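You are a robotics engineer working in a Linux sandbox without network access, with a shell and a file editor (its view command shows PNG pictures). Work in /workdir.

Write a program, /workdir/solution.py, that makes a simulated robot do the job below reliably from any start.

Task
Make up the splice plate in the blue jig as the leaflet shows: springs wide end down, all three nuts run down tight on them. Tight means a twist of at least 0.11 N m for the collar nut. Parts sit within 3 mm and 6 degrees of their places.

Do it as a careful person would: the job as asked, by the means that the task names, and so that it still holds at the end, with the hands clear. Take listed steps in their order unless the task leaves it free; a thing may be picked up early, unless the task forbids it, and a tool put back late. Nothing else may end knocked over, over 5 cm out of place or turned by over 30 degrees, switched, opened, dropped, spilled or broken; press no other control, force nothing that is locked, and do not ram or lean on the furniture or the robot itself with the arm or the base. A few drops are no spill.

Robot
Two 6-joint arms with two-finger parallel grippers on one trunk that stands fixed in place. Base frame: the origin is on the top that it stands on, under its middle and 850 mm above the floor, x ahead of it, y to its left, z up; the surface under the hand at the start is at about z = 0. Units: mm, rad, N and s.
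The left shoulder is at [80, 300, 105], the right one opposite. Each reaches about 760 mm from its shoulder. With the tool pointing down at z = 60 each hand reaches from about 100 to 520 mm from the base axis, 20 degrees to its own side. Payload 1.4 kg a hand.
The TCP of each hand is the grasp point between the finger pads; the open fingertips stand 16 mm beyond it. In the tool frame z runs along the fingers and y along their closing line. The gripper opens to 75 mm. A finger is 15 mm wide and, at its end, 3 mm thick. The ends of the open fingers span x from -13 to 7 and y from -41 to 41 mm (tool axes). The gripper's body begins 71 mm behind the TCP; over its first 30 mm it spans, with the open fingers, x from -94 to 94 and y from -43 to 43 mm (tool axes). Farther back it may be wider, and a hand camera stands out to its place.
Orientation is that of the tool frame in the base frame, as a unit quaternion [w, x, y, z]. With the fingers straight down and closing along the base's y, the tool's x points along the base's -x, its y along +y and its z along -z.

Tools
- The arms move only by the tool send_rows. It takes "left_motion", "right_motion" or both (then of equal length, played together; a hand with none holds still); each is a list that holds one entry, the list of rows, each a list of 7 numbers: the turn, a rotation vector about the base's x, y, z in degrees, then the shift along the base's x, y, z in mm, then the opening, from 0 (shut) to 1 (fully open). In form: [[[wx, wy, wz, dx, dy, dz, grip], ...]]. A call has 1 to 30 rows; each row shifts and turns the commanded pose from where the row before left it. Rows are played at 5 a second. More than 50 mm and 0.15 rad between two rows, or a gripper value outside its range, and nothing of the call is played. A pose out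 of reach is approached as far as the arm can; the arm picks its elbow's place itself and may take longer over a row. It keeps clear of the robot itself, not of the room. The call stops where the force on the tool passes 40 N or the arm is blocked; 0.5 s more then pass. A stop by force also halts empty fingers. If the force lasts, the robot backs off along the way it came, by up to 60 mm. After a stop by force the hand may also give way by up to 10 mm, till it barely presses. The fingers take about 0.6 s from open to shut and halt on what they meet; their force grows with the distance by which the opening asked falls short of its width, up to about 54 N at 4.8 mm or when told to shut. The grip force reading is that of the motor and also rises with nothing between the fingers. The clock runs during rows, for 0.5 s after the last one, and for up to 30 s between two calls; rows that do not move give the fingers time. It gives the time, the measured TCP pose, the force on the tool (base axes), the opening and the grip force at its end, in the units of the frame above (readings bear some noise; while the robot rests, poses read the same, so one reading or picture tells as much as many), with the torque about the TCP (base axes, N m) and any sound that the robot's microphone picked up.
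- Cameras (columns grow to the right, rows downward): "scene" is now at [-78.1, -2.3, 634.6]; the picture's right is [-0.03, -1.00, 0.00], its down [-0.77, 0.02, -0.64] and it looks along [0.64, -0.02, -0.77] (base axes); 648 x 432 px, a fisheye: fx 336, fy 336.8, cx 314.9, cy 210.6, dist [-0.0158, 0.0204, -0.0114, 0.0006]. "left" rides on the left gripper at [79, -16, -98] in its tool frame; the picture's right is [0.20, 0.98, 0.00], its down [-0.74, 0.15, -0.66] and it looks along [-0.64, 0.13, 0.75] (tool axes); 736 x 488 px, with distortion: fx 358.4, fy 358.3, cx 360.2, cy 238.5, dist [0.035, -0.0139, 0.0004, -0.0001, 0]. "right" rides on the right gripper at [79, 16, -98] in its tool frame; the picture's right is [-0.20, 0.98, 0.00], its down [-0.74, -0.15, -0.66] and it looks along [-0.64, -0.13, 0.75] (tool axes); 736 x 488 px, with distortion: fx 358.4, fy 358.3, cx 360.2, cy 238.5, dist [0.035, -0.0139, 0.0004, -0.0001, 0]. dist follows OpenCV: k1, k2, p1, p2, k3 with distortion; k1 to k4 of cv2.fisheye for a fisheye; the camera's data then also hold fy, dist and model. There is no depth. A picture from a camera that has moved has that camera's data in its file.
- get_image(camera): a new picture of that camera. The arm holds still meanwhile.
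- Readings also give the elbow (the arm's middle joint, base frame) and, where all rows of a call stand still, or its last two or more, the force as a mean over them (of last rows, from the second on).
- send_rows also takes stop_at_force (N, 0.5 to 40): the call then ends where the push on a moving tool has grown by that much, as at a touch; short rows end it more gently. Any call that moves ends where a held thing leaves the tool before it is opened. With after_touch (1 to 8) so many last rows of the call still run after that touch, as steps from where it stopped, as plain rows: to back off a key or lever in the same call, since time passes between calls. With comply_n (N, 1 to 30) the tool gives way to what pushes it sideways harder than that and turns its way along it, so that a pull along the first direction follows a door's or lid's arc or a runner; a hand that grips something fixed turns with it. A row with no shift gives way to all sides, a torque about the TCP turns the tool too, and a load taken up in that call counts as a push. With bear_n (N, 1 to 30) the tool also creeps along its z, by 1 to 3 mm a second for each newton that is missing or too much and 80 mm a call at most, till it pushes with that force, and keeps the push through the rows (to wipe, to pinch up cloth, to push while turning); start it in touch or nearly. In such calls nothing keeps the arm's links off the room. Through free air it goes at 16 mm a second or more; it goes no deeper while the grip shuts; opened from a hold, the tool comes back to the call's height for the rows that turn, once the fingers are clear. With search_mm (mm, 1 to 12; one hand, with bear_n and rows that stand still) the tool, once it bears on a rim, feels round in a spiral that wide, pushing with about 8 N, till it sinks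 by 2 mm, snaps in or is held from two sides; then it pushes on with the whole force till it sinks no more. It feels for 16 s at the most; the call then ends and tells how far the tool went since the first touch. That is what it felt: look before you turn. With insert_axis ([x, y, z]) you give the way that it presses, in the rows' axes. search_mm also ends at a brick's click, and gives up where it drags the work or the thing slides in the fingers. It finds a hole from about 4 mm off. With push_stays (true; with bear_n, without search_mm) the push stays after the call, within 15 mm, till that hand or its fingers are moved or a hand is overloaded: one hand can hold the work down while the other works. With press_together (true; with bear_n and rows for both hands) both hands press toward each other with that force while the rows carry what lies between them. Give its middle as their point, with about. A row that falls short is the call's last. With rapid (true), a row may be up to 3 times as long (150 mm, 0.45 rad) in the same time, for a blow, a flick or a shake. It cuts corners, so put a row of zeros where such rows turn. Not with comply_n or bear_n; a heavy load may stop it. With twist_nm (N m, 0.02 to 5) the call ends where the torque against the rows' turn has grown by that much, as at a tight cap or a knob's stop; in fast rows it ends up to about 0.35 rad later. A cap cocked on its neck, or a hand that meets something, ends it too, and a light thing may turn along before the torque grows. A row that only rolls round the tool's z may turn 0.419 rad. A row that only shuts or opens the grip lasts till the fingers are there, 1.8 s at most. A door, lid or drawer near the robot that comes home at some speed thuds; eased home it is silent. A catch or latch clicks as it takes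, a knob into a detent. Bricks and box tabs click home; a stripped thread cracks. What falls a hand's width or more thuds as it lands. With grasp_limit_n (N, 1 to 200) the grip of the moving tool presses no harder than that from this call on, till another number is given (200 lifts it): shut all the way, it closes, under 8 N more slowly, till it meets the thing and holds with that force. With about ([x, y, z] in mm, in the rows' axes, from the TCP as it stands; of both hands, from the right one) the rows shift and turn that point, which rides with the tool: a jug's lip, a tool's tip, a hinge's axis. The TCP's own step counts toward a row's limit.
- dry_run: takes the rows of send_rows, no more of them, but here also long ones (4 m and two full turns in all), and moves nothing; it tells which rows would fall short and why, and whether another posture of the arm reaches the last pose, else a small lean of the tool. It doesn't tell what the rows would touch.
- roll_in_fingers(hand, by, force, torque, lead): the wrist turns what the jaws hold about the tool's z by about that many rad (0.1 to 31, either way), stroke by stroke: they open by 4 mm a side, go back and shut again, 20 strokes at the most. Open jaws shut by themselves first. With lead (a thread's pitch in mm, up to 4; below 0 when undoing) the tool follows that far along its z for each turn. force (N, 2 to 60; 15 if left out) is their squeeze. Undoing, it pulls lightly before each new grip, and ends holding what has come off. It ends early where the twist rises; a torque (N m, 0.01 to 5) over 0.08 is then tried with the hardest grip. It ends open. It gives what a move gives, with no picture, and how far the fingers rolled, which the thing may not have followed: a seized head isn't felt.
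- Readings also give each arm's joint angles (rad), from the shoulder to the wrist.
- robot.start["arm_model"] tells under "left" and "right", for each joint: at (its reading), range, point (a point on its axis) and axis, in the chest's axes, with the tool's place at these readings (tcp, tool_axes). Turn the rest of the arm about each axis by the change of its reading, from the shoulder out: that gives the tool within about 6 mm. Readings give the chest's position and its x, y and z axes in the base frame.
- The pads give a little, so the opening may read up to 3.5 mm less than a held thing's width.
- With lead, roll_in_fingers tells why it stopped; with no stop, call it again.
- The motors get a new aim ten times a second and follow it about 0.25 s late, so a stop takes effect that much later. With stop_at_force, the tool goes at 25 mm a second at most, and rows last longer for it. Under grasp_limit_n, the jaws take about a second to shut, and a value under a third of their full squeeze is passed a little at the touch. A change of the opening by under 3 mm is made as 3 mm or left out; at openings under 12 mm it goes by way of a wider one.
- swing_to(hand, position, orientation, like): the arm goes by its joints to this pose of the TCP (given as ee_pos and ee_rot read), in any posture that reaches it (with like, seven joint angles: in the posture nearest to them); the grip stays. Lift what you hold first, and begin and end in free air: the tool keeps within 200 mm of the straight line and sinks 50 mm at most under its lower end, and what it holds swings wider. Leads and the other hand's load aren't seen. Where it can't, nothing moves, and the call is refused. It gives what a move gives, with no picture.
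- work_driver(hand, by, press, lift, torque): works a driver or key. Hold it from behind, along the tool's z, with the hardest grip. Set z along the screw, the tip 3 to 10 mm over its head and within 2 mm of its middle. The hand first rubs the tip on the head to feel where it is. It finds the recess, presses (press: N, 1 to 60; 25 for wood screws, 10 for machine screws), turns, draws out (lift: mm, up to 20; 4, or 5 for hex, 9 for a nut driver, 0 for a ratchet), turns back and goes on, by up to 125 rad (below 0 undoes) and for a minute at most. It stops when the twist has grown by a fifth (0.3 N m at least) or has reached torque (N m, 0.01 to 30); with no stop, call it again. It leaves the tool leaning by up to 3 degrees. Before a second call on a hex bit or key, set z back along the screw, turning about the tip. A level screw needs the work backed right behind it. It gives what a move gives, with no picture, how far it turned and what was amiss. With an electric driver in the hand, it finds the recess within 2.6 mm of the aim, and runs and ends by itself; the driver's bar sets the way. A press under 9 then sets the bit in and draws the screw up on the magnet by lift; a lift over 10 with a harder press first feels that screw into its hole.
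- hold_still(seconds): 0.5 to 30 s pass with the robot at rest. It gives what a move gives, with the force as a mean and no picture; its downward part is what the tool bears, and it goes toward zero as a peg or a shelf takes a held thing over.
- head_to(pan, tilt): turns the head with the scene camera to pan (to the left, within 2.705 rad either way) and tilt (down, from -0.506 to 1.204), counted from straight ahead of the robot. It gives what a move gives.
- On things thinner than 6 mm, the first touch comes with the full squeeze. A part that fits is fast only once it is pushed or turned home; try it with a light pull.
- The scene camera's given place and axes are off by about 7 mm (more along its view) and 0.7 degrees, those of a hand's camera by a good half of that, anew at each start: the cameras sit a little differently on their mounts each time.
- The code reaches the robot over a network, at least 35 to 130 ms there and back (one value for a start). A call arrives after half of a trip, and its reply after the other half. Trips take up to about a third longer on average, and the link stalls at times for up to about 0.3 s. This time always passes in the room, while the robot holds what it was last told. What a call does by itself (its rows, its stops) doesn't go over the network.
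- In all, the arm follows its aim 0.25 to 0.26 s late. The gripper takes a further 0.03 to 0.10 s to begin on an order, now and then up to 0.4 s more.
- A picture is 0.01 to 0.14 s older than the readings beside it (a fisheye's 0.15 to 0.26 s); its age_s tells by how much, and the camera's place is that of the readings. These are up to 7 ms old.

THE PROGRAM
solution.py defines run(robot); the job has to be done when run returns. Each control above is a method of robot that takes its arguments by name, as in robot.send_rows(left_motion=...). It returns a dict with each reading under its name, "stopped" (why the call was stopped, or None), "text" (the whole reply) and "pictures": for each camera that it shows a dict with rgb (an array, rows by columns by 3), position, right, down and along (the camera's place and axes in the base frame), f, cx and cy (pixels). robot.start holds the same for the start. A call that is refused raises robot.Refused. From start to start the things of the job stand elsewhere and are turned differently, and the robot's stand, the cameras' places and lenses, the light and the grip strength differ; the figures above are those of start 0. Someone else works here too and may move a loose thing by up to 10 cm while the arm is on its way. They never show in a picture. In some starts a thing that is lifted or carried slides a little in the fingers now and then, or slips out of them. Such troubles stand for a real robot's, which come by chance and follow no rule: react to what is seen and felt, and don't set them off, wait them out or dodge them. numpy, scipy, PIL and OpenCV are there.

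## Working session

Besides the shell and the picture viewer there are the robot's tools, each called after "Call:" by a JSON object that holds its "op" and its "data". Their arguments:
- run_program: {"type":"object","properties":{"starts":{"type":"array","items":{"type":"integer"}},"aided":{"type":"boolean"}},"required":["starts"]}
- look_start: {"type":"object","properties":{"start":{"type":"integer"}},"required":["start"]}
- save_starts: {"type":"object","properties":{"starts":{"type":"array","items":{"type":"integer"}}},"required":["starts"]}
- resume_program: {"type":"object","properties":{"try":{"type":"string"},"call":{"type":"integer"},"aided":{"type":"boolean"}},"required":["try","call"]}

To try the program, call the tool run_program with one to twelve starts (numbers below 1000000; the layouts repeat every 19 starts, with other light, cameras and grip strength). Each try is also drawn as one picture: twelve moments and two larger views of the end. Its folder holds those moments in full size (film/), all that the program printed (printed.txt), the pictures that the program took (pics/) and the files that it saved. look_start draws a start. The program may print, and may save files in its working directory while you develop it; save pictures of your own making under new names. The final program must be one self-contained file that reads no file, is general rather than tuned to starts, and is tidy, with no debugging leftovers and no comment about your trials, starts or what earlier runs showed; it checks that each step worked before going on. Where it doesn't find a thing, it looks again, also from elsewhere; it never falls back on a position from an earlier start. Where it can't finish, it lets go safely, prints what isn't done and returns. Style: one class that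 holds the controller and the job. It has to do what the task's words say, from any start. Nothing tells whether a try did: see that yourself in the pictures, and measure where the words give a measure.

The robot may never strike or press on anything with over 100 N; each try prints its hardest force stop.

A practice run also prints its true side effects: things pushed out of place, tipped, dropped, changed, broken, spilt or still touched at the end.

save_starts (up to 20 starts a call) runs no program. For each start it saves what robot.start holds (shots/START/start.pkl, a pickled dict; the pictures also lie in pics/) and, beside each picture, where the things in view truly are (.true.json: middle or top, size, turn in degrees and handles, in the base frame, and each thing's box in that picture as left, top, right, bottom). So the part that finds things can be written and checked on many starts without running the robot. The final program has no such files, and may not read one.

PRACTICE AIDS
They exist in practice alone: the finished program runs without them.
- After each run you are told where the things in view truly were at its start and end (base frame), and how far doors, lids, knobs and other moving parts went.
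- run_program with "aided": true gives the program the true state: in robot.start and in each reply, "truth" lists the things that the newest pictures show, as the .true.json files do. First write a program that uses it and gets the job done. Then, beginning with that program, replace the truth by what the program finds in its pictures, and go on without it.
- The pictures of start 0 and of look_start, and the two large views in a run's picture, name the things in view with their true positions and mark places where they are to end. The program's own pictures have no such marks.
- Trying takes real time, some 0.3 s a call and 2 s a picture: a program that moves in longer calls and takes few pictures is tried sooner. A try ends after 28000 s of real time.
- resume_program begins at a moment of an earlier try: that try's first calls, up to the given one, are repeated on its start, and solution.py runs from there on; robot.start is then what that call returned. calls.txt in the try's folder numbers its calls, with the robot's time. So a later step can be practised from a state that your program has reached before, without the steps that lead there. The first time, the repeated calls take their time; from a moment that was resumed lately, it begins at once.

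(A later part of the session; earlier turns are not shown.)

Call:
{"op": "run_program", "data": {"starts": [19,20,24,27,30,32,35,37], "aided": true}}

```text
start 19: the program ran to its end; ended at 1133 s after 790 calls; force stops 0; side effects: none; picture: runs/013_start19/film.png
truly, at the start (base frame, mm): splice plate middle [280.0, 393.0, 27.0], turned -90.0 degrees; bare bolt middle [224.0, 330.0, 38.0], turned 135.0 degrees; dished washer middle [280.0, -155.0, 23.0], turned -90.0 degrees; cone spring middle [344.0, -168.0, 23.0], turned -151.0 degrees; bare bolt middle [206.0, 414.0, 38.0], turned -150.0 degrees; dished washer middle [280.0, -220.0, 23.0], turned -90.0 degrees; cone spring middle [369.0, -224.0, 23.0], turned 128.0 degrees; bare bolt middle [210.0, 212.0, 38.0], turned 118.0 degrees; dished washer middle [280.0, -285.0, 23.0], turned -90.0 degrees; cone spring middle [350.0, -285.0, 23.0], turned -90.0 degrees; collar nut middle [315.0, -95.0, 19.0], turned 154.0 degrees; collar nut middle [420.0, -220.0, 19.0], turned -90.0 degrees; collar nut middle [232.0, -313.0, 19.0], turned 175.0 degrees; bolt jig middle [280.0, 100.0, 24.0], turned -90.0 degrees; green kit board middle [375.0, 100.0, 12.0], turned -90.0 degrees; leaflet middle [473.0, 100.0, 145.0], turned -90.0 degrees
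truly, at the end (base frame, mm): splice plate middle [280.0, 97.0, 40.0], turned 90.0 degrees; bare bolt middle [280.0, 100.0, 52.0], turned 89.0 degrees; dished washer middle [279.0, 198.0, 44.0], turned 60.0 degrees; cone spring middle [280.0, 201.0, 57.0], turned -105.0 degrees; bare bolt middle [280.0, 200.0, 52.0], turned 88.0 degrees; dished washer middle [279.0, 101.0, 44.0], turned -165.0 degrees; cone spring middle [280.0, 101.0, 57.0], turned -38.0 degrees; bare bolt middle [280.0, 0.0, 52.0], turned 88.0 degrees; dished washer middle [281.0, -1.0, 44.0], turned -31.0 degrees; cone spring middle [279.0, -2.0, 57.0], turned -11.0 degrees; collar nut middle [280.0, 200.0, 74.0], turned -144.0 degrees; collar nut middle [280.0, 100.0, 74.0], turned 37.0 degrees; collar nut middle [280.0, 0.0, 74.0], turned 41.0 degrees; ring spanner middle [246.0, -553.0, 4.0], turned -78.0 degrees; marker pen middle [330.0, -540.0, 9.0], turned -65.0 degrees; short bracket middle [470.0, -580.0, 6.0], turned -20.0 degrees
truly, parts that move: flange nut turns from 0 (shut) to 3703 (open) degrees: -0 at the start, -0 to -0 on the way, 0 at the end; sprung washer slides from 0 (shut) to 18 (open) mm: -0 at the start, -0 to -0 on the way, -0 at the end

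start 20: the program ran to its end; ended at 410 s after 282 calls; force stops 0; side effects: none; picture: runs/013_start20/film.png
truly, at the start (base frame, mm): splice plate middle [280.0, 393.0, 27.0], turned -90.0 degrees; bare bolt middle [468.0, 552.0, 6.0], turned -67.0 degrees; dished washer middle [280.0, -155.0, 23.0], turned -90.0 degrees; cone spring middle [181.0, -119.0, 23.0], turned -15.0 degrees; bare bolt middle [457.0, 360.0, 38.0], turned 21.0 degrees; dished washer middle [280.0, -220.0, 23.0], turned -90.0 degrees; cone spring middle [471.0, -175.0, 23.0], turned -115.0 degrees; bare bolt middle [351.0, 60.0, 38.0], turned -85.0 degrees; dished washer middle [280.0, -285.0, 23.0], turned -90.0 degrees; cone spring middle [395.0, -339.0, 17.0], turned 67.0 degrees; collar nut middle [303.0, -100.0, 19.0], turned 51.0 degrees; collar nut middle [490.0, -252.0, 19.0], turned 103.0 degrees; collar nut middle [473.0, -341.0, 7.0], turned 61.0 degrees; bolt jig middle [280.0, 100.0, 24.0], turned -90.0 degrees; green kit board middle [375.0, 100.0, 12.0], turned -90.0 degrees; leaflet middle [473.0, 100.0, 145.0], turned -90.0 degrees
truly, at the end (base frame, mm): splice plate middle [280.0, 393.0, 27.0], turned -90.0 degrees; bare bolt middle [468.0, 552.0, 6.0], turned -67.0 degrees; dished washer middle [280.0, -155.0, 23.0], turned -90.0 degrees; cone spring middle [181.0, -119.0, 23.0], turned -15.0 degrees; bare bolt middle [280.0, 200.0, 52.0], turned 91.0 degrees; dished washer middle [280.0, -220.0, 23.0], turned -90.0 degrees; cone spring middle [471.0, -175.0, 23.0], turned -115.0 degrees; bare bolt middle [280.0, 100.0, 52.0], turned -89.0 degrees; dished washer middle [280.0, -285.0, 23.0], turned -90.0 degrees; cone spring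 middle [395.0, -339.0, 17.0], turned 67.0 degrees; collar nut middle [303.0, -100.0, 19.0], turned 51.0 degrees; collar nut middle [490.0, -252.0, 19.0], turned 103.0 degrees; collar nut middle [473.0, -341.0, 7.0], turned 61.0 degrees; flange nut middle [314.0, 641.0, 40.0], turned to 0.0 degrees (shut 0.0, open 3703.0); slotted rail middle [645.0, 492.0, 50.0], turned -89.0 degrees; hammer bolt middle [314.0, 641.0, 26.0], turned -33.0 degrees
truly, parts that move: sprung washer slides from 0 (shut) to 18 (open) mm: -0 at the start, -0 to 8 on the way, -0 at the end; flange nut turns from 0 (shut) to 3703 (open) degrees: 0 at the start, 0 to 0 on the way, 0 at the end; flange nut turns from 0 (shut) to 2051 (open) degrees: 0 at the start, 0 to 0 on the way, 0 at the end
Trouble: the bolt cannot be gripped where it lies.
Trouble: the bolt cannot be gripped where it lies.
Trouble: the bolt cannot be gripped where it lies.
Trouble: the bolt cannot be gripped where it lies.
Trouble: the bolt cannot be gripped where it lies.
Trouble: the bolt cannot be gripped where it lies.
Trouble: the bolt cannot be gripped where it lies.
Trouble: the bolt cannot be gripped where it lies.
Trouble: the bolt cannot be gripped where it lies.
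Trouble: the bolt cannot be gripped where it lies.
Trouble: the bolt cannot be gripped where it lies.
Trouble: the bolt cannot be gripped where it lies.
Trouble: the bolt cannot be gripped where it lies.
EXC RuntimeError('the bolt could not be fitted')

start 24: the program ran to its end; ended at 340 s after 247 calls; force stops 0; side effects: none; picture: runs/013_start24/film.png
truly, at the start (base frame, mm): splice plate middle [280.0, 793.0, 27.0], turned -90.0 degrees; bare bolt middle [441.0, 827.0, 38.0], turned -27.0 degrees; dished washer middle [280.0, 245.0, 23.0], turned -90.0 degrees; cone spring middle [344.0, 233.0, 23.0], turned -175.0 degrees; bare bolt middle [224.0, 701.0, 38.0], turned 150.0 degrees; dished washer middle [280.0, 180.0, 23.0], turned -90.0 degrees; cone spring middle [350.0, 180.0, 23.0], turned -90.0 degrees; bare bolt middle [223.0, 837.0, 38.0], turned -112.0 degrees; dished washer middle [280.0, 115.0, 23.0], turned -90.0 degrees; cone spring middle [360.0, 86.0, 23.0], turned -31.0 degrees; collar nut middle [235.0, 296.0, 19.0], turned -148.0 degrees; collar nut middle [420.0, 180.0, 19.0], turned -90.0 degrees; collar nut middle [216.0, 62.0, 7.0], turned 142.0 degrees; sprung washer middle [438.0, -365.0, 111.0], slid to 11.0 (shut 0.0, open 18.0); flange nut middle [338.0, -365.0, 126.0], turned to 0.0 degrees (shut 0.0, open 1438.0); sprung washer middle [338.0, -365.0, 111.0], slid to 11.0 (shut 0.0, open 18.0)
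truly, at the end (base frame, mm): bare bolt middle [458.0, 851.0, 38.0], turned -51.0 degrees; dished washer middle [280.0, 245.0, 23.0], turned -90.0 degrees; cone spring middle [344.0, 233.0, 23.0], turned -175.0 degrees; bare bolt middle [280.0, 500.0, 52.0], turned 88.0 degrees; dished washer middle [280.0, 180.0, 23.0], turned -90.0 degrees; cone spring middle [350.0, 180.0, 23.0], turned -90.0 degrees; bare bolt middle [280.0, 600.0, 52.0], turned -90.0 degrees; dished washer middle [280.0, 115.0, 23.0], turned -90.0 degrees; cone spring middle [360.0, 86.0, 23.0], turned -31.0 degrees; collar nut middle [235.0, 296.0, 19.0], turned -148.0 degrees; collar nut middle [420.0, 180.0, 19.0], turned -90.0 degrees; collar nut middle [216.0, 62.0, 7.0], turned 142.0 degrees; flange nut middle [338.0, -365.0, 126.0], turned to 0.0 degrees (shut 0.0, open 1438.0); sprung washer middle [338.0, -365.0, 111.0], slid to 11.0 (shut 0.0, open 18.0); hammer bolt middle [338.0, -365.0, 112.0], turned -90.0 degrees; rail offcut middle [338.0, -365.0, 50.0], turned -180.0 degrees
truly, parts that move: sprung washer slides from 0 (shut) to 18 (open) mm: 11 at the start, 11 to 11 on the way, 11 at the end; flange nut turns from 0 (shut) to 1438 (open) degrees: 0 at the start, 0 to 0 on the way, 0 at the end; flange nut turns from 0 (shut) to 1438 (open) degrees: 0 at the start, 0 to 0 on the way, 0 at the end; flange nut turns from 0 (shut) to 1438 (open) degrees: 0 at the start, 0 to 0 on the way, 0 at the end
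Trouble: there is no free way for the left arm.
Trouble: the bolt cannot be gripped where it lies.
Trouble: the bolt cannot be gripped where it lies.
Trouble: there is no free way for the left arm.
Trouble: the bolt is no longer where it was seen.
Trouble: there is no free way for the left arm.
Trouble: the left arm was stopped: stopped in row 4 (left hand): the arm was blocked; the commanded pose is now the measured one.
Trouble: the bolt cannot be gripped where it lies.
Trouble: the bolt cannot be gripped where it lies.
Trouble: the bolt cannot be gripped where it lies.
Trouble: the bolt cannot be gripped where it lies.
Trouble: the bolt cannot be gripped where it lies.
Trouble: the bolt cannot be gripped where it lies.
Trouble: the bolt cannot be gripped where it lies.
EXC RuntimeError('the bolt could not be fitted')

start 27: the program ran to its end; ended at 1083 s after 1014 calls; force stops 0; side effects: sp plate is still touched; picture: runs/013_start27/film.png
truly, at the start (base frame, mm): splice plate middle [230.0, 393.0, 27.0], turned -90.0 degrees; bare bolt middle [425.0, 500.0, 38.0], turned -14.0 degrees; dished washer middle [230.0, -155.0, 23.0], turned -90.0 degrees; cone spring middle [300.0, -155.0, 23.0], turned -90.0 degrees; bare bolt middle [386.0, 386.0, 38.0], turned 116.0 degrees; dished washer middle [230.0, -220.0, 23.0], turned -90.0 degrees; cone spring middle [401.0, -218.0, 23.0], turned 52.0 degrees; bare bolt middle [393.0, 446.0, 38.0], turned -69.0 degrees; dished washer middle [230.0, -285.0, 23.0], turned -90.0 degrees; cone spring middle [429.0, -290.0, 23.0], turned 160.0 degrees; collar nut middle [347.0, -169.0, 19.0], turned 158.0 degrees; collar nut middle [348.0, -233.0, 19.0], turned -52.0 degrees; collar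 nut middle [368.0, -335.0, 13.0], turned 174.0 degrees; leaflet middle [423.0, 100.0, 145.0], turned -90.0 degrees; green kit board middle [325.0, 100.0, 12.0], turned -90.0 degrees; bolt jig middle [230.0, 100.0, 24.0], turned -90.0 degrees
truly, at the end (base frame, mm): splice plate middle [229.0, 109.0, 120.0], turned 90.0 degrees; bare bolt middle [231.0, 201.0, 56.0], turned -90.0 degrees; dished washer middle [230.0, -155.0, 23.0], turned -90.0 degrees; cone spring middle [300.0, -155.0, 23.0], turned -90.0 degrees; bare bolt middle [231.0, 1.0, 52.0], turned 90.0 degrees; dished washer middle [230.0, -220.0, 23.0], turned -90.0 degrees; cone spring middle [401.0, -218.0, 23.0], turned 52.0 degrees; bare bolt middle [231.0, 100.0, 52.0], turned 90.0 degrees; dished washer middle [230.0, -285.0, 23.0], turned -90.0 degrees; cone spring middle [429.0, -290.0, 23.0], turned 160.0 degrees; collar nut middle [347.0, -169.0, 19.0], turned 158.0 degrees; collar nut middle [348.0, -233.0, 19.0], turned -52.0 degrees; collar nut middle [368.0, -335.0, 13.0], turned 174.0 degrees; bolt jig middle [230.0, 101.0, 24.0], turned -90.0 degrees; green kit board middle [325.0, 100.0, 12.0], turned -90.0 degrees; leaflet middle [423.0, 100.0, 145.0], turned -90.0 degrees
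truly, parts that move: flange nut turns from 0 (shut) to 3703 (open) degrees: 0 at the start, 0 to 0 on the way, 0 at the end; sprung washer slides from 0 (shut) to 18 (open) mm: -0 at the start, -0 to -0 on the way, -0 at the end; flange nut turns from 0 (shut) to 2051 (open) degrees: 0 at the start, 0 to 0 on the way, 0 at the end
Trouble: the plate does not go down to its seat.
Trouble: the plate does not go down to its seat.
Trouble: the plate does not go down to its seat.
Trouble: the plate does not go down to its seat.
Trouble: the plate does not go down to its seat.
Trouble: the plate does not go down to its seat.
Trouble: the plate does not go down to its seat.
Trouble: there is no free way for the left arm.
Trouble: there is no free way for the left arm.
Trouble: there is no free way for the left arm.
Trouble: there is no free way for the left arm.
Trouble: there is no free way for the left arm.
EXC RuntimeError('the plate could not be fitted')

start 30: the program ran to its end; ended at 435 s after 398 calls; force stops 0; side effects: none; picture: runs/013_start30/film.png
truly, at the start (base frame, mm): splice plate middle [280.0, 443.0, 27.0], turned -90.0 degrees; bare bolt middle [211.0, 371.0, 38.0], turned -57.0 degrees; dished washer middle [280.0, -105.0, 23.0], turned -90.0 degrees; cone spring middle [350.0, -105.0, 23.0], turned -90.0 degrees; dished washer middle [280.0, -170.0, 23.0], turned -90.0 degrees; cone spring middle [350.0, -170.0, 23.0], turned -90.0 degrees; bare bolt middle [444.0, 628.0, 6.0], turned -3.0 degrees; dished washer middle [280.0, -235.0, 23.0], turned -90.0 degrees; cone spring middle [353.0, -254.0, 23.0], turned -25.0 degrees; collar nut middle [348.0, -51.0, 19.0], turned -71.0 degrees; collar nut middle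 [430.0, -169.0, 19.0], turned -113.0 degrees; collar nut middle [403.0, -310.0, 7.0], turned -155.0 degrees; bolt jig middle [280.0, 150.0, 24.0], turned -90.0 degrees; green kit board middle [375.0, 150.0, 12.0], turned -90.0 degrees; leaflet middle [473.0, 150.0, 145.0], turned -90.0 degrees; marker pen middle [330.0, -490.0, 9.0], turned -65.0 degrees
truly, at the end (base frame, mm): splice plate middle [280.0, 443.0, 27.0], turned -90.0 degrees; bare bolt middle [211.0, 371.0, 38.0], turned -57.0 degrees; dished washer middle [280.0, -105.0, 23.0], turned -90.0 degrees; cone spring middle [350.0, -105.0, 23.0], turned -90.0 degrees; bare bolt middle [471.0, 421.0, 38.0], turned -178.0 degrees; dished washer middle [280.0, -170.0, 23.0], turned -90.0 degrees; cone spring middle [350.0, -170.0, 23.0], turned -90.0 degrees; bare bolt middle [444.0, 628.0, 6.0], turned -3.0 degrees; dished washer middle [280.0, -235.0, 23.0], turned -90.0 degrees; cone spring middle [353.0, -254.0, 23.0], turned -25.0 degrees; collar nut middle [348.0, -51.0, 19.0], turned -71.0 degrees; collar nut middle [430.0, -169.0, 19.0], turned -113.0 degrees; collar nut middle [403.0, -310.0, 7.0], turned -155.0 degrees; ring spanner middle [246.0, -503.0, 4.0], turned -78.0 degrees; marker pen middle [330.0, -490.0, 9.0], turned -65.0 degrees; hammer bolt middle [649.0, 302.0, 115.0], turned -89.0 degrees
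truly, parts that move: flange nut turns from 0 (shut) to 3703 (open) degrees: 0 at the start, 0 to 0 on the way, 0 at the end; flange nut turns from 0 (shut) to 1438 (open) degrees: 0 at the start, 0 to 0 on the way, 0 at the end; flange nut turns from 0 (shut) to 2051 (open) degrees: 0 at the start, 0 to 0 on the way, 0 at the end; deep socket turns from 0 (shut) to 360 (open) degrees: -0 at the start, -0 to -0 on the way, -0 at the end; sprung washer slides from 0 (shut) to 18 (open) mm: -0 at the start, -0 to 8 on the way, 8 at the end
Trouble: the bolt cannot be gripped where it lies.
EXC RuntimeError('the bolt could not be fitted')

start 32: the program ran to its end; ended at 414 s after 258 calls; force stops 0; side effects: none; picture: runs/013_start32/film.png
truly, at the start (base frame, mm): splice plate middle [230.0, 293.0, 27.0], turned -90.0 degrees; bare bolt middle [392.0, 466.0, 6.0], turned 5.0 degrees; dished washer middle [230.0, -255.0, 23.0], turned -90.0 degrees; cone spring middle [300.0, -255.0, 23.0], turned -90.0 degrees; dished washer middle [230.0, -320.0, 23.0], turned -90.0 degrees; cone spring middle [300.0, -320.0, 23.0], turned -90.0 degrees; bare bolt middle [442.0, 279.0, 38.0], turned -12.0 degrees; dished washer middle [230.0, -385.0, 23.0], turned -90.0 degrees; cone spring middle [300.0, -385.0, 23.0], turned -90.0 degrees; collar nut middle [347.0, -243.0, 19.0], turned -172.0 degrees; collar nut middle [407.0, -320.0, 19.0], turned -113.0 degrees; collar nut middle [384.0, -411.0, 19.0], turned -147.0 degrees; flange nut middle [597.0, 252.0, 129.0], turned to 0.0 degrees (shut 0.0, open 2051.0); sprung washer middle [597.0, 252.0, 111.0], slid to 8.0 (shut 0.0, open 18.0); hammer bolt middle [597.0, 252.0, 115.0], turned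 -89.0 degrees; slotted rail middle [595.0, 392.0, 50.0], turned -89.0 degrees
truly, at the end (base frame, mm): splice plate middle [230.0, 293.0, 27.0], turned -90.0 degrees; bare bolt middle [392.0, 466.0, 6.0], turned 5.0 degrees; dished washer middle [230.0, -255.0, 23.0], turned -90.0 degrees; cone spring middle [300.0, -255.0, 23.0], turned -90.0 degrees; bare bolt middle [230.0, 100.0, 52.0], turned -89.0 degrees; dished washer middle [230.0, -320.0, 23.0], turned -90.0 degrees; cone spring middle [300.0, -320.0, 23.0], turned -90.0 degrees; bare bolt middle [230.0, 0.0, 52.0], turned -88.0 degrees; dished washer middle [230.0, -385.0, 23.0], turned -90.0 degrees; cone spring middle [300.0, -385.0, 23.0], turned -90.0 degrees; collar nut middle [347.0, -243.0, 19.0], turned -173.0 degrees; collar nut middle [407.0, -320.0, 19.0], turned -114.0 degrees; collar nut middle [384.0, -411.0, 19.0], turned -147.0 degrees; flange nut middle [264.0, 541.0, 40.0], turned to 0.0 degrees (shut 0.0, open 3703.0); hammer bolt middle [264.0, 541.0, 26.0], turned -33.0 degrees; sprung washer middle [264.0, 541.0, 14.0], slid to -0.0 (shut 0.0, open 18.0)
truly, parts that move: flange nut turns from 0 (shut) to 2051 (open) degrees: 0 at the start, 0 to 0 on the way, 0 at the end; sprung washer slides from 0 (shut) to 18 (open) mm: 8 at the start, -0 to 8 on the way, -0 at the end; flange nut turns from 0 (shut) to 3703 (open) degrees: 0 at the start, 0 to 0 on the way, 0 at the end; flange nut turns from 0 (shut) to 3703 (open) degrees: 0 at the start, 0 to 0 on the way, 0 at the end; flange nut turns from 0 (shut) to 3703 (open) degrees: 0 at the start, 0 to 0 on the way, 0 at the end; flange nut turns from 0 (shut) to 3703 (open) degrees: -0 at the start, -0 to -0 on the way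, -0 at the end
Trouble: the bolt cannot be gripped where it lies.
Trouble: the fingers closed badly on the bolt.
Trouble: the bolt cannot be gripped where it lies.
Trouble: the fingers closed badly on the bolt.
Trouble: the bolt cannot be gripped where it lies.
Trouble: the fingers closed badly on the bolt.
Trouble: the bolt cannot be gripped where it lies.
Trouble: the fingers closed badly on the bolt.
Trouble: the bolt cannot be gripped where it lies.
Trouble: the fingers closed badly on the bolt.
Trouble: the bolt cannot be gripped where it lies.
Trouble: the fingers closed badly on the bolt.
Trouble: the bolt cannot be gripped where it lies.
EXC RuntimeError('the bolt could not be fitted')

start 35: the program ran to its end; ended at 887 s after 792 calls; force stops 0; side effects: none; picture: runs/013_start35/film.png
truly, at the start (base frame, mm): splice plate middle [280.0, 443.0, 27.0], turned -90.0 degrees; bare bolt middle [445.0, 401.0, 38.0], turned -2.0 degrees; dished washer middle [280.0, -105.0, 23.0], turned -90.0 degrees; cone spring middle [373.0, -99.0, 23.0], turned 87.0 degrees; bare bolt middle [222.0, 448.0, 38.0], turned -94.0 degrees; dished washer middle [280.0, -170.0, 23.0], turned -90.0 degrees; cone spring middle [350.0, -170.0, 23.0], turned -90.0 degrees; bare bolt middle [450.0, 499.0, 38.0], turned -50.0 degrees; dished washer middle [280.0, -235.0, 23.0], turned -90.0 degrees; cone spring middle [380.0, -289.0, 17.0], turned 177.0 degrees; collar nut middle [347.0, 114.0, 19.0], turned 155.0 degrees; collar nut middle [340.0, -222.0, 19.0], turned -20.0 degrees; collar nut middle [493.0, -284.0, 13.0], turned -150.0 degrees; bolt jig middle [280.0, 150.0, 24.0], turned -90.0 degrees; green kit board middle [375.0, 150.0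, 12.0], turned -90.0 degrees; leaflet middle [473.0, 150.0, 145.0], turned -90.0 degrees
truly, at the end (base frame, mm): splice plate middle [281.0, 150.0, 40.0], turned 90.0 degrees; bare bolt middle [280.0, 51.0, 52.0], turned -90.0 degrees; dished washer middle [280.0, -106.0, 23.0], turned -91.0 degrees; cone spring middle [373.0, -99.0, 23.0], turned 87.0 degrees; bare bolt middle [280.0, 150.0, 52.0], turned 88.0 degrees; dished washer middle [279.0, -173.0, 23.0], turned -90.0 degrees; cone spring middle [350.0, -170.0, 23.0], turned -90.0 degrees; bare bolt middle [280.0, 250.0, 52.0], turned 90.0 degrees; dished washer middle [282.0, -258.0, 19.0], turned -85.0 degrees; cone spring middle [380.0, -289.0, 17.0], turned 177.0 degrees; collar nut middle [347.0, 114.0, 19.0], turned 155.0 degrees; collar nut middle [340.0, -222.0, 19.0], turned -20.0 degrees; collar nut middle [493.0, -284.0, 13.0], turned -150.0 degrees; marker pen middle [330.0, -490.0, 9.0], turned -65.0 degrees; ring spanner middle [246.0, -503.0, 4.0], turned -78.0 degrees; bolt jig middle [280.0, 150.0, 24.0], turned -90.0 degrees
truly, parts that move: flange nut turns from 0 (shut) to 3703 (open) degrees: 0 at the start, 0 to 0 on the way, 0 at the end; sprung washer slides from 0 (shut) to 18 (open) mm: 8 at the start, -0 to 8 on the way, -0 at the end
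Trouble: the washer does not go down to its seat.
Trouble: the washer does not go down to its seat.
EXC RuntimeError('the washer could not be fitted')

start 37: the program ran to its end; ended at 495 s after 324 calls; force stops 0; side effects: none; picture: runs/013_start37/film.png
truly, at the start (base frame, mm): splice plate middle [280.0, 493.0, 27.0], turned -90.0 degrees; bare bolt middle [424.0, 435.0, 38.0], turned 177.0 degrees; dished washer middle [280.0, -55.0, 23.0], turned -90.0 degrees; cone spring middle [363.0, -52.0, 23.0], turned -149.0 degrees; dished washer middle [280.0, -120.0, 23.0], turned -90.0 degrees; cone spring middle [353.0, -111.0, 23.0], turned 28.0 degrees; bare bolt middle [346.0, 159.0, 38.0], turned 46.0 degrees; dished washer middle [280.0, -185.0, 23.0], turned -90.0 degrees; cone spring middle [354.0, -238.0, 17.0], turned 97.0 degrees; collar nut middle [314.0, 27.0, 19.0], turned 127.0 degrees; collar nut middle [407.0, -131.0, 19.0], turned -73.0 degrees; collar nut middle [499.0, -260.0, 7.0], turned 86.0 degrees; bolt jig middle [280.0, 200.0, 24.0], turned -90.0 degrees; green kit board middle [375.0, 200.0, 12.0], turned -90.0 degrees; leaflet middle [473.0, 200.0, 145.0], turned -90.0 degrees; marker pen middle [330.0, -440.0, 9.0], turned -65.0 degrees
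truly, at the end (base frame, mm): splice plate middle [280.0, 493.0, 27.0], turned -90.0 degrees; bare bolt middle [424.0, 435.0, 38.0], turned 177.0 degrees; dished washer middle [280.0, -55.0, 23.0], turned -90.0 degrees; cone spring middle [363.0, -52.0, 23.0], turned -149.0 degrees; bare bolt middle [280.0, 300.0, 52.0], turned -92.0 degrees; dished washer middle [280.0, -120.0, 23.0], turned -90.0 degrees; cone spring middle [353.0, -111.0, 23.0], turned 28.0 degrees; bare bolt middle [280.0, 201.0, 52.0], turned 90.0 degrees; dished washer middle [280.0, -185.0, 23.0], turned -90.0 degrees; cone spring middle [354.0, -238.0, 17.0], turned 97.0 degrees; collar nut middle [314.0, 27.0, 19.0], turned 127.0 degrees; collar nut middle [407.0, -131.0, 19.0], turned -73.0 degrees; collar nut middle [499.0, -260.0, 7.0], turned 86.0 degrees; bolt jig middle [280.0, 200.0, 24.0], turned -90.0 degrees; ring spanner middle [246.0, -453.0, 4.0], turned -78.0 degrees; green kit board middle [375.0, 200.0, 12.0], turned -90.0 degrees
truly, parts that move: flange nut turns from 0 (shut) to 1438 (open) degrees: 0 at the start, 0 to 0 on the way, 0 at the end; flange nut turns from 0 (shut) to 3703 (open) degrees: 0 at the start, 0 to 0 on the way, 0 at the end; flange nut turns from 0 (shut) to 2051 (open) degrees: 0 at the start, 0 to 0 on the way, 0 at the end; sprung washer slides from 0 (shut) to 18 (open) mm: -0 at the start, -0 to -0 on the way, -0 at the end
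Trouble: the bolt does not go down to its seat.
Trouble: the bolt is no longer where it was seen.
Trouble: the bolt is no longer where it was seen.
Trouble: the bolt is no longer where it was seen.
Trouble: the bolt cannot be gripped where it lies.
Trouble: the bolt cannot be gripped where it lies.
Trouble: the bolt cannot be gripped where it lies.
Trouble: the bolt cannot be gripped where it lies.
Trouble: the bolt cannot be gripped where it lies.
Trouble: the bolt cannot be gripped where it lies.
Trouble: the bolt cannot be gripped where it lies.
Trouble: the bolt cannot be gripped where it lies.
Trouble: the bolt cannot be gripped where it lies.
EXC RuntimeError('the bolt could not be fitted')
```

```bash
cd /workdir; wc -l src/*.py dev/*.py; ls runs | tail -20
```

```text
    81 src/10_geometry.py
   170 src/20_shapes.py
   146 src/25_parts.py
   244 src/30_vision.py
    91 src/35_recognise.py
    68 src/40_arm.py
   132 src/50_job.py
    91 src/55_motion.py
   214 src/60_plan.py
   135 src/65_moves.py
   291 src/70_handle.py
    34 dev/base0.py
    27 dev/bias.py
    88 dev/calib0.py
    32 dev/calib1.py
    40 dev/calib2.py
    40 dev/calib3.py
    23 dev/calib4.py
    31 dev/det.py
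    30 dev/det2.py
    40 dev/det3.py
    20 dev/det4.py
   109 dev/devjob.py
    43 dev/e1.py
    31 dev/e2.py
    57 dev/e3.py
    23 dev/e4.py
    28 dev/e5.py
    35 dev/e6.py
     2 dev/e7.py
    27 dev/fing.py
    44 dev/fing2.py
    56 dev/fing3.py
    37 dev/lib.py
    17 dev/mont.py
    33 dev/plantest.py
    11 dev/plot.py
     8 dev/raw.py
    15 dev/show.py
    38 dev/spring.py
    14 dev/surv.py
     7 dev/t.py
    17 dev/table.py
    11 dev/tr.py
    46 dev/tune.py
    26 dev/vis0.py
  2803 total
009_start18
009_start5
009_start8
010_start0
010_start14
011_start0
011_start12
011_start14
011_start9
012_start14
012_start16
012_start9
013_start19
013_start20
013_start24
013_start27
013_start30
013_start32
013_start35
013_start37
```

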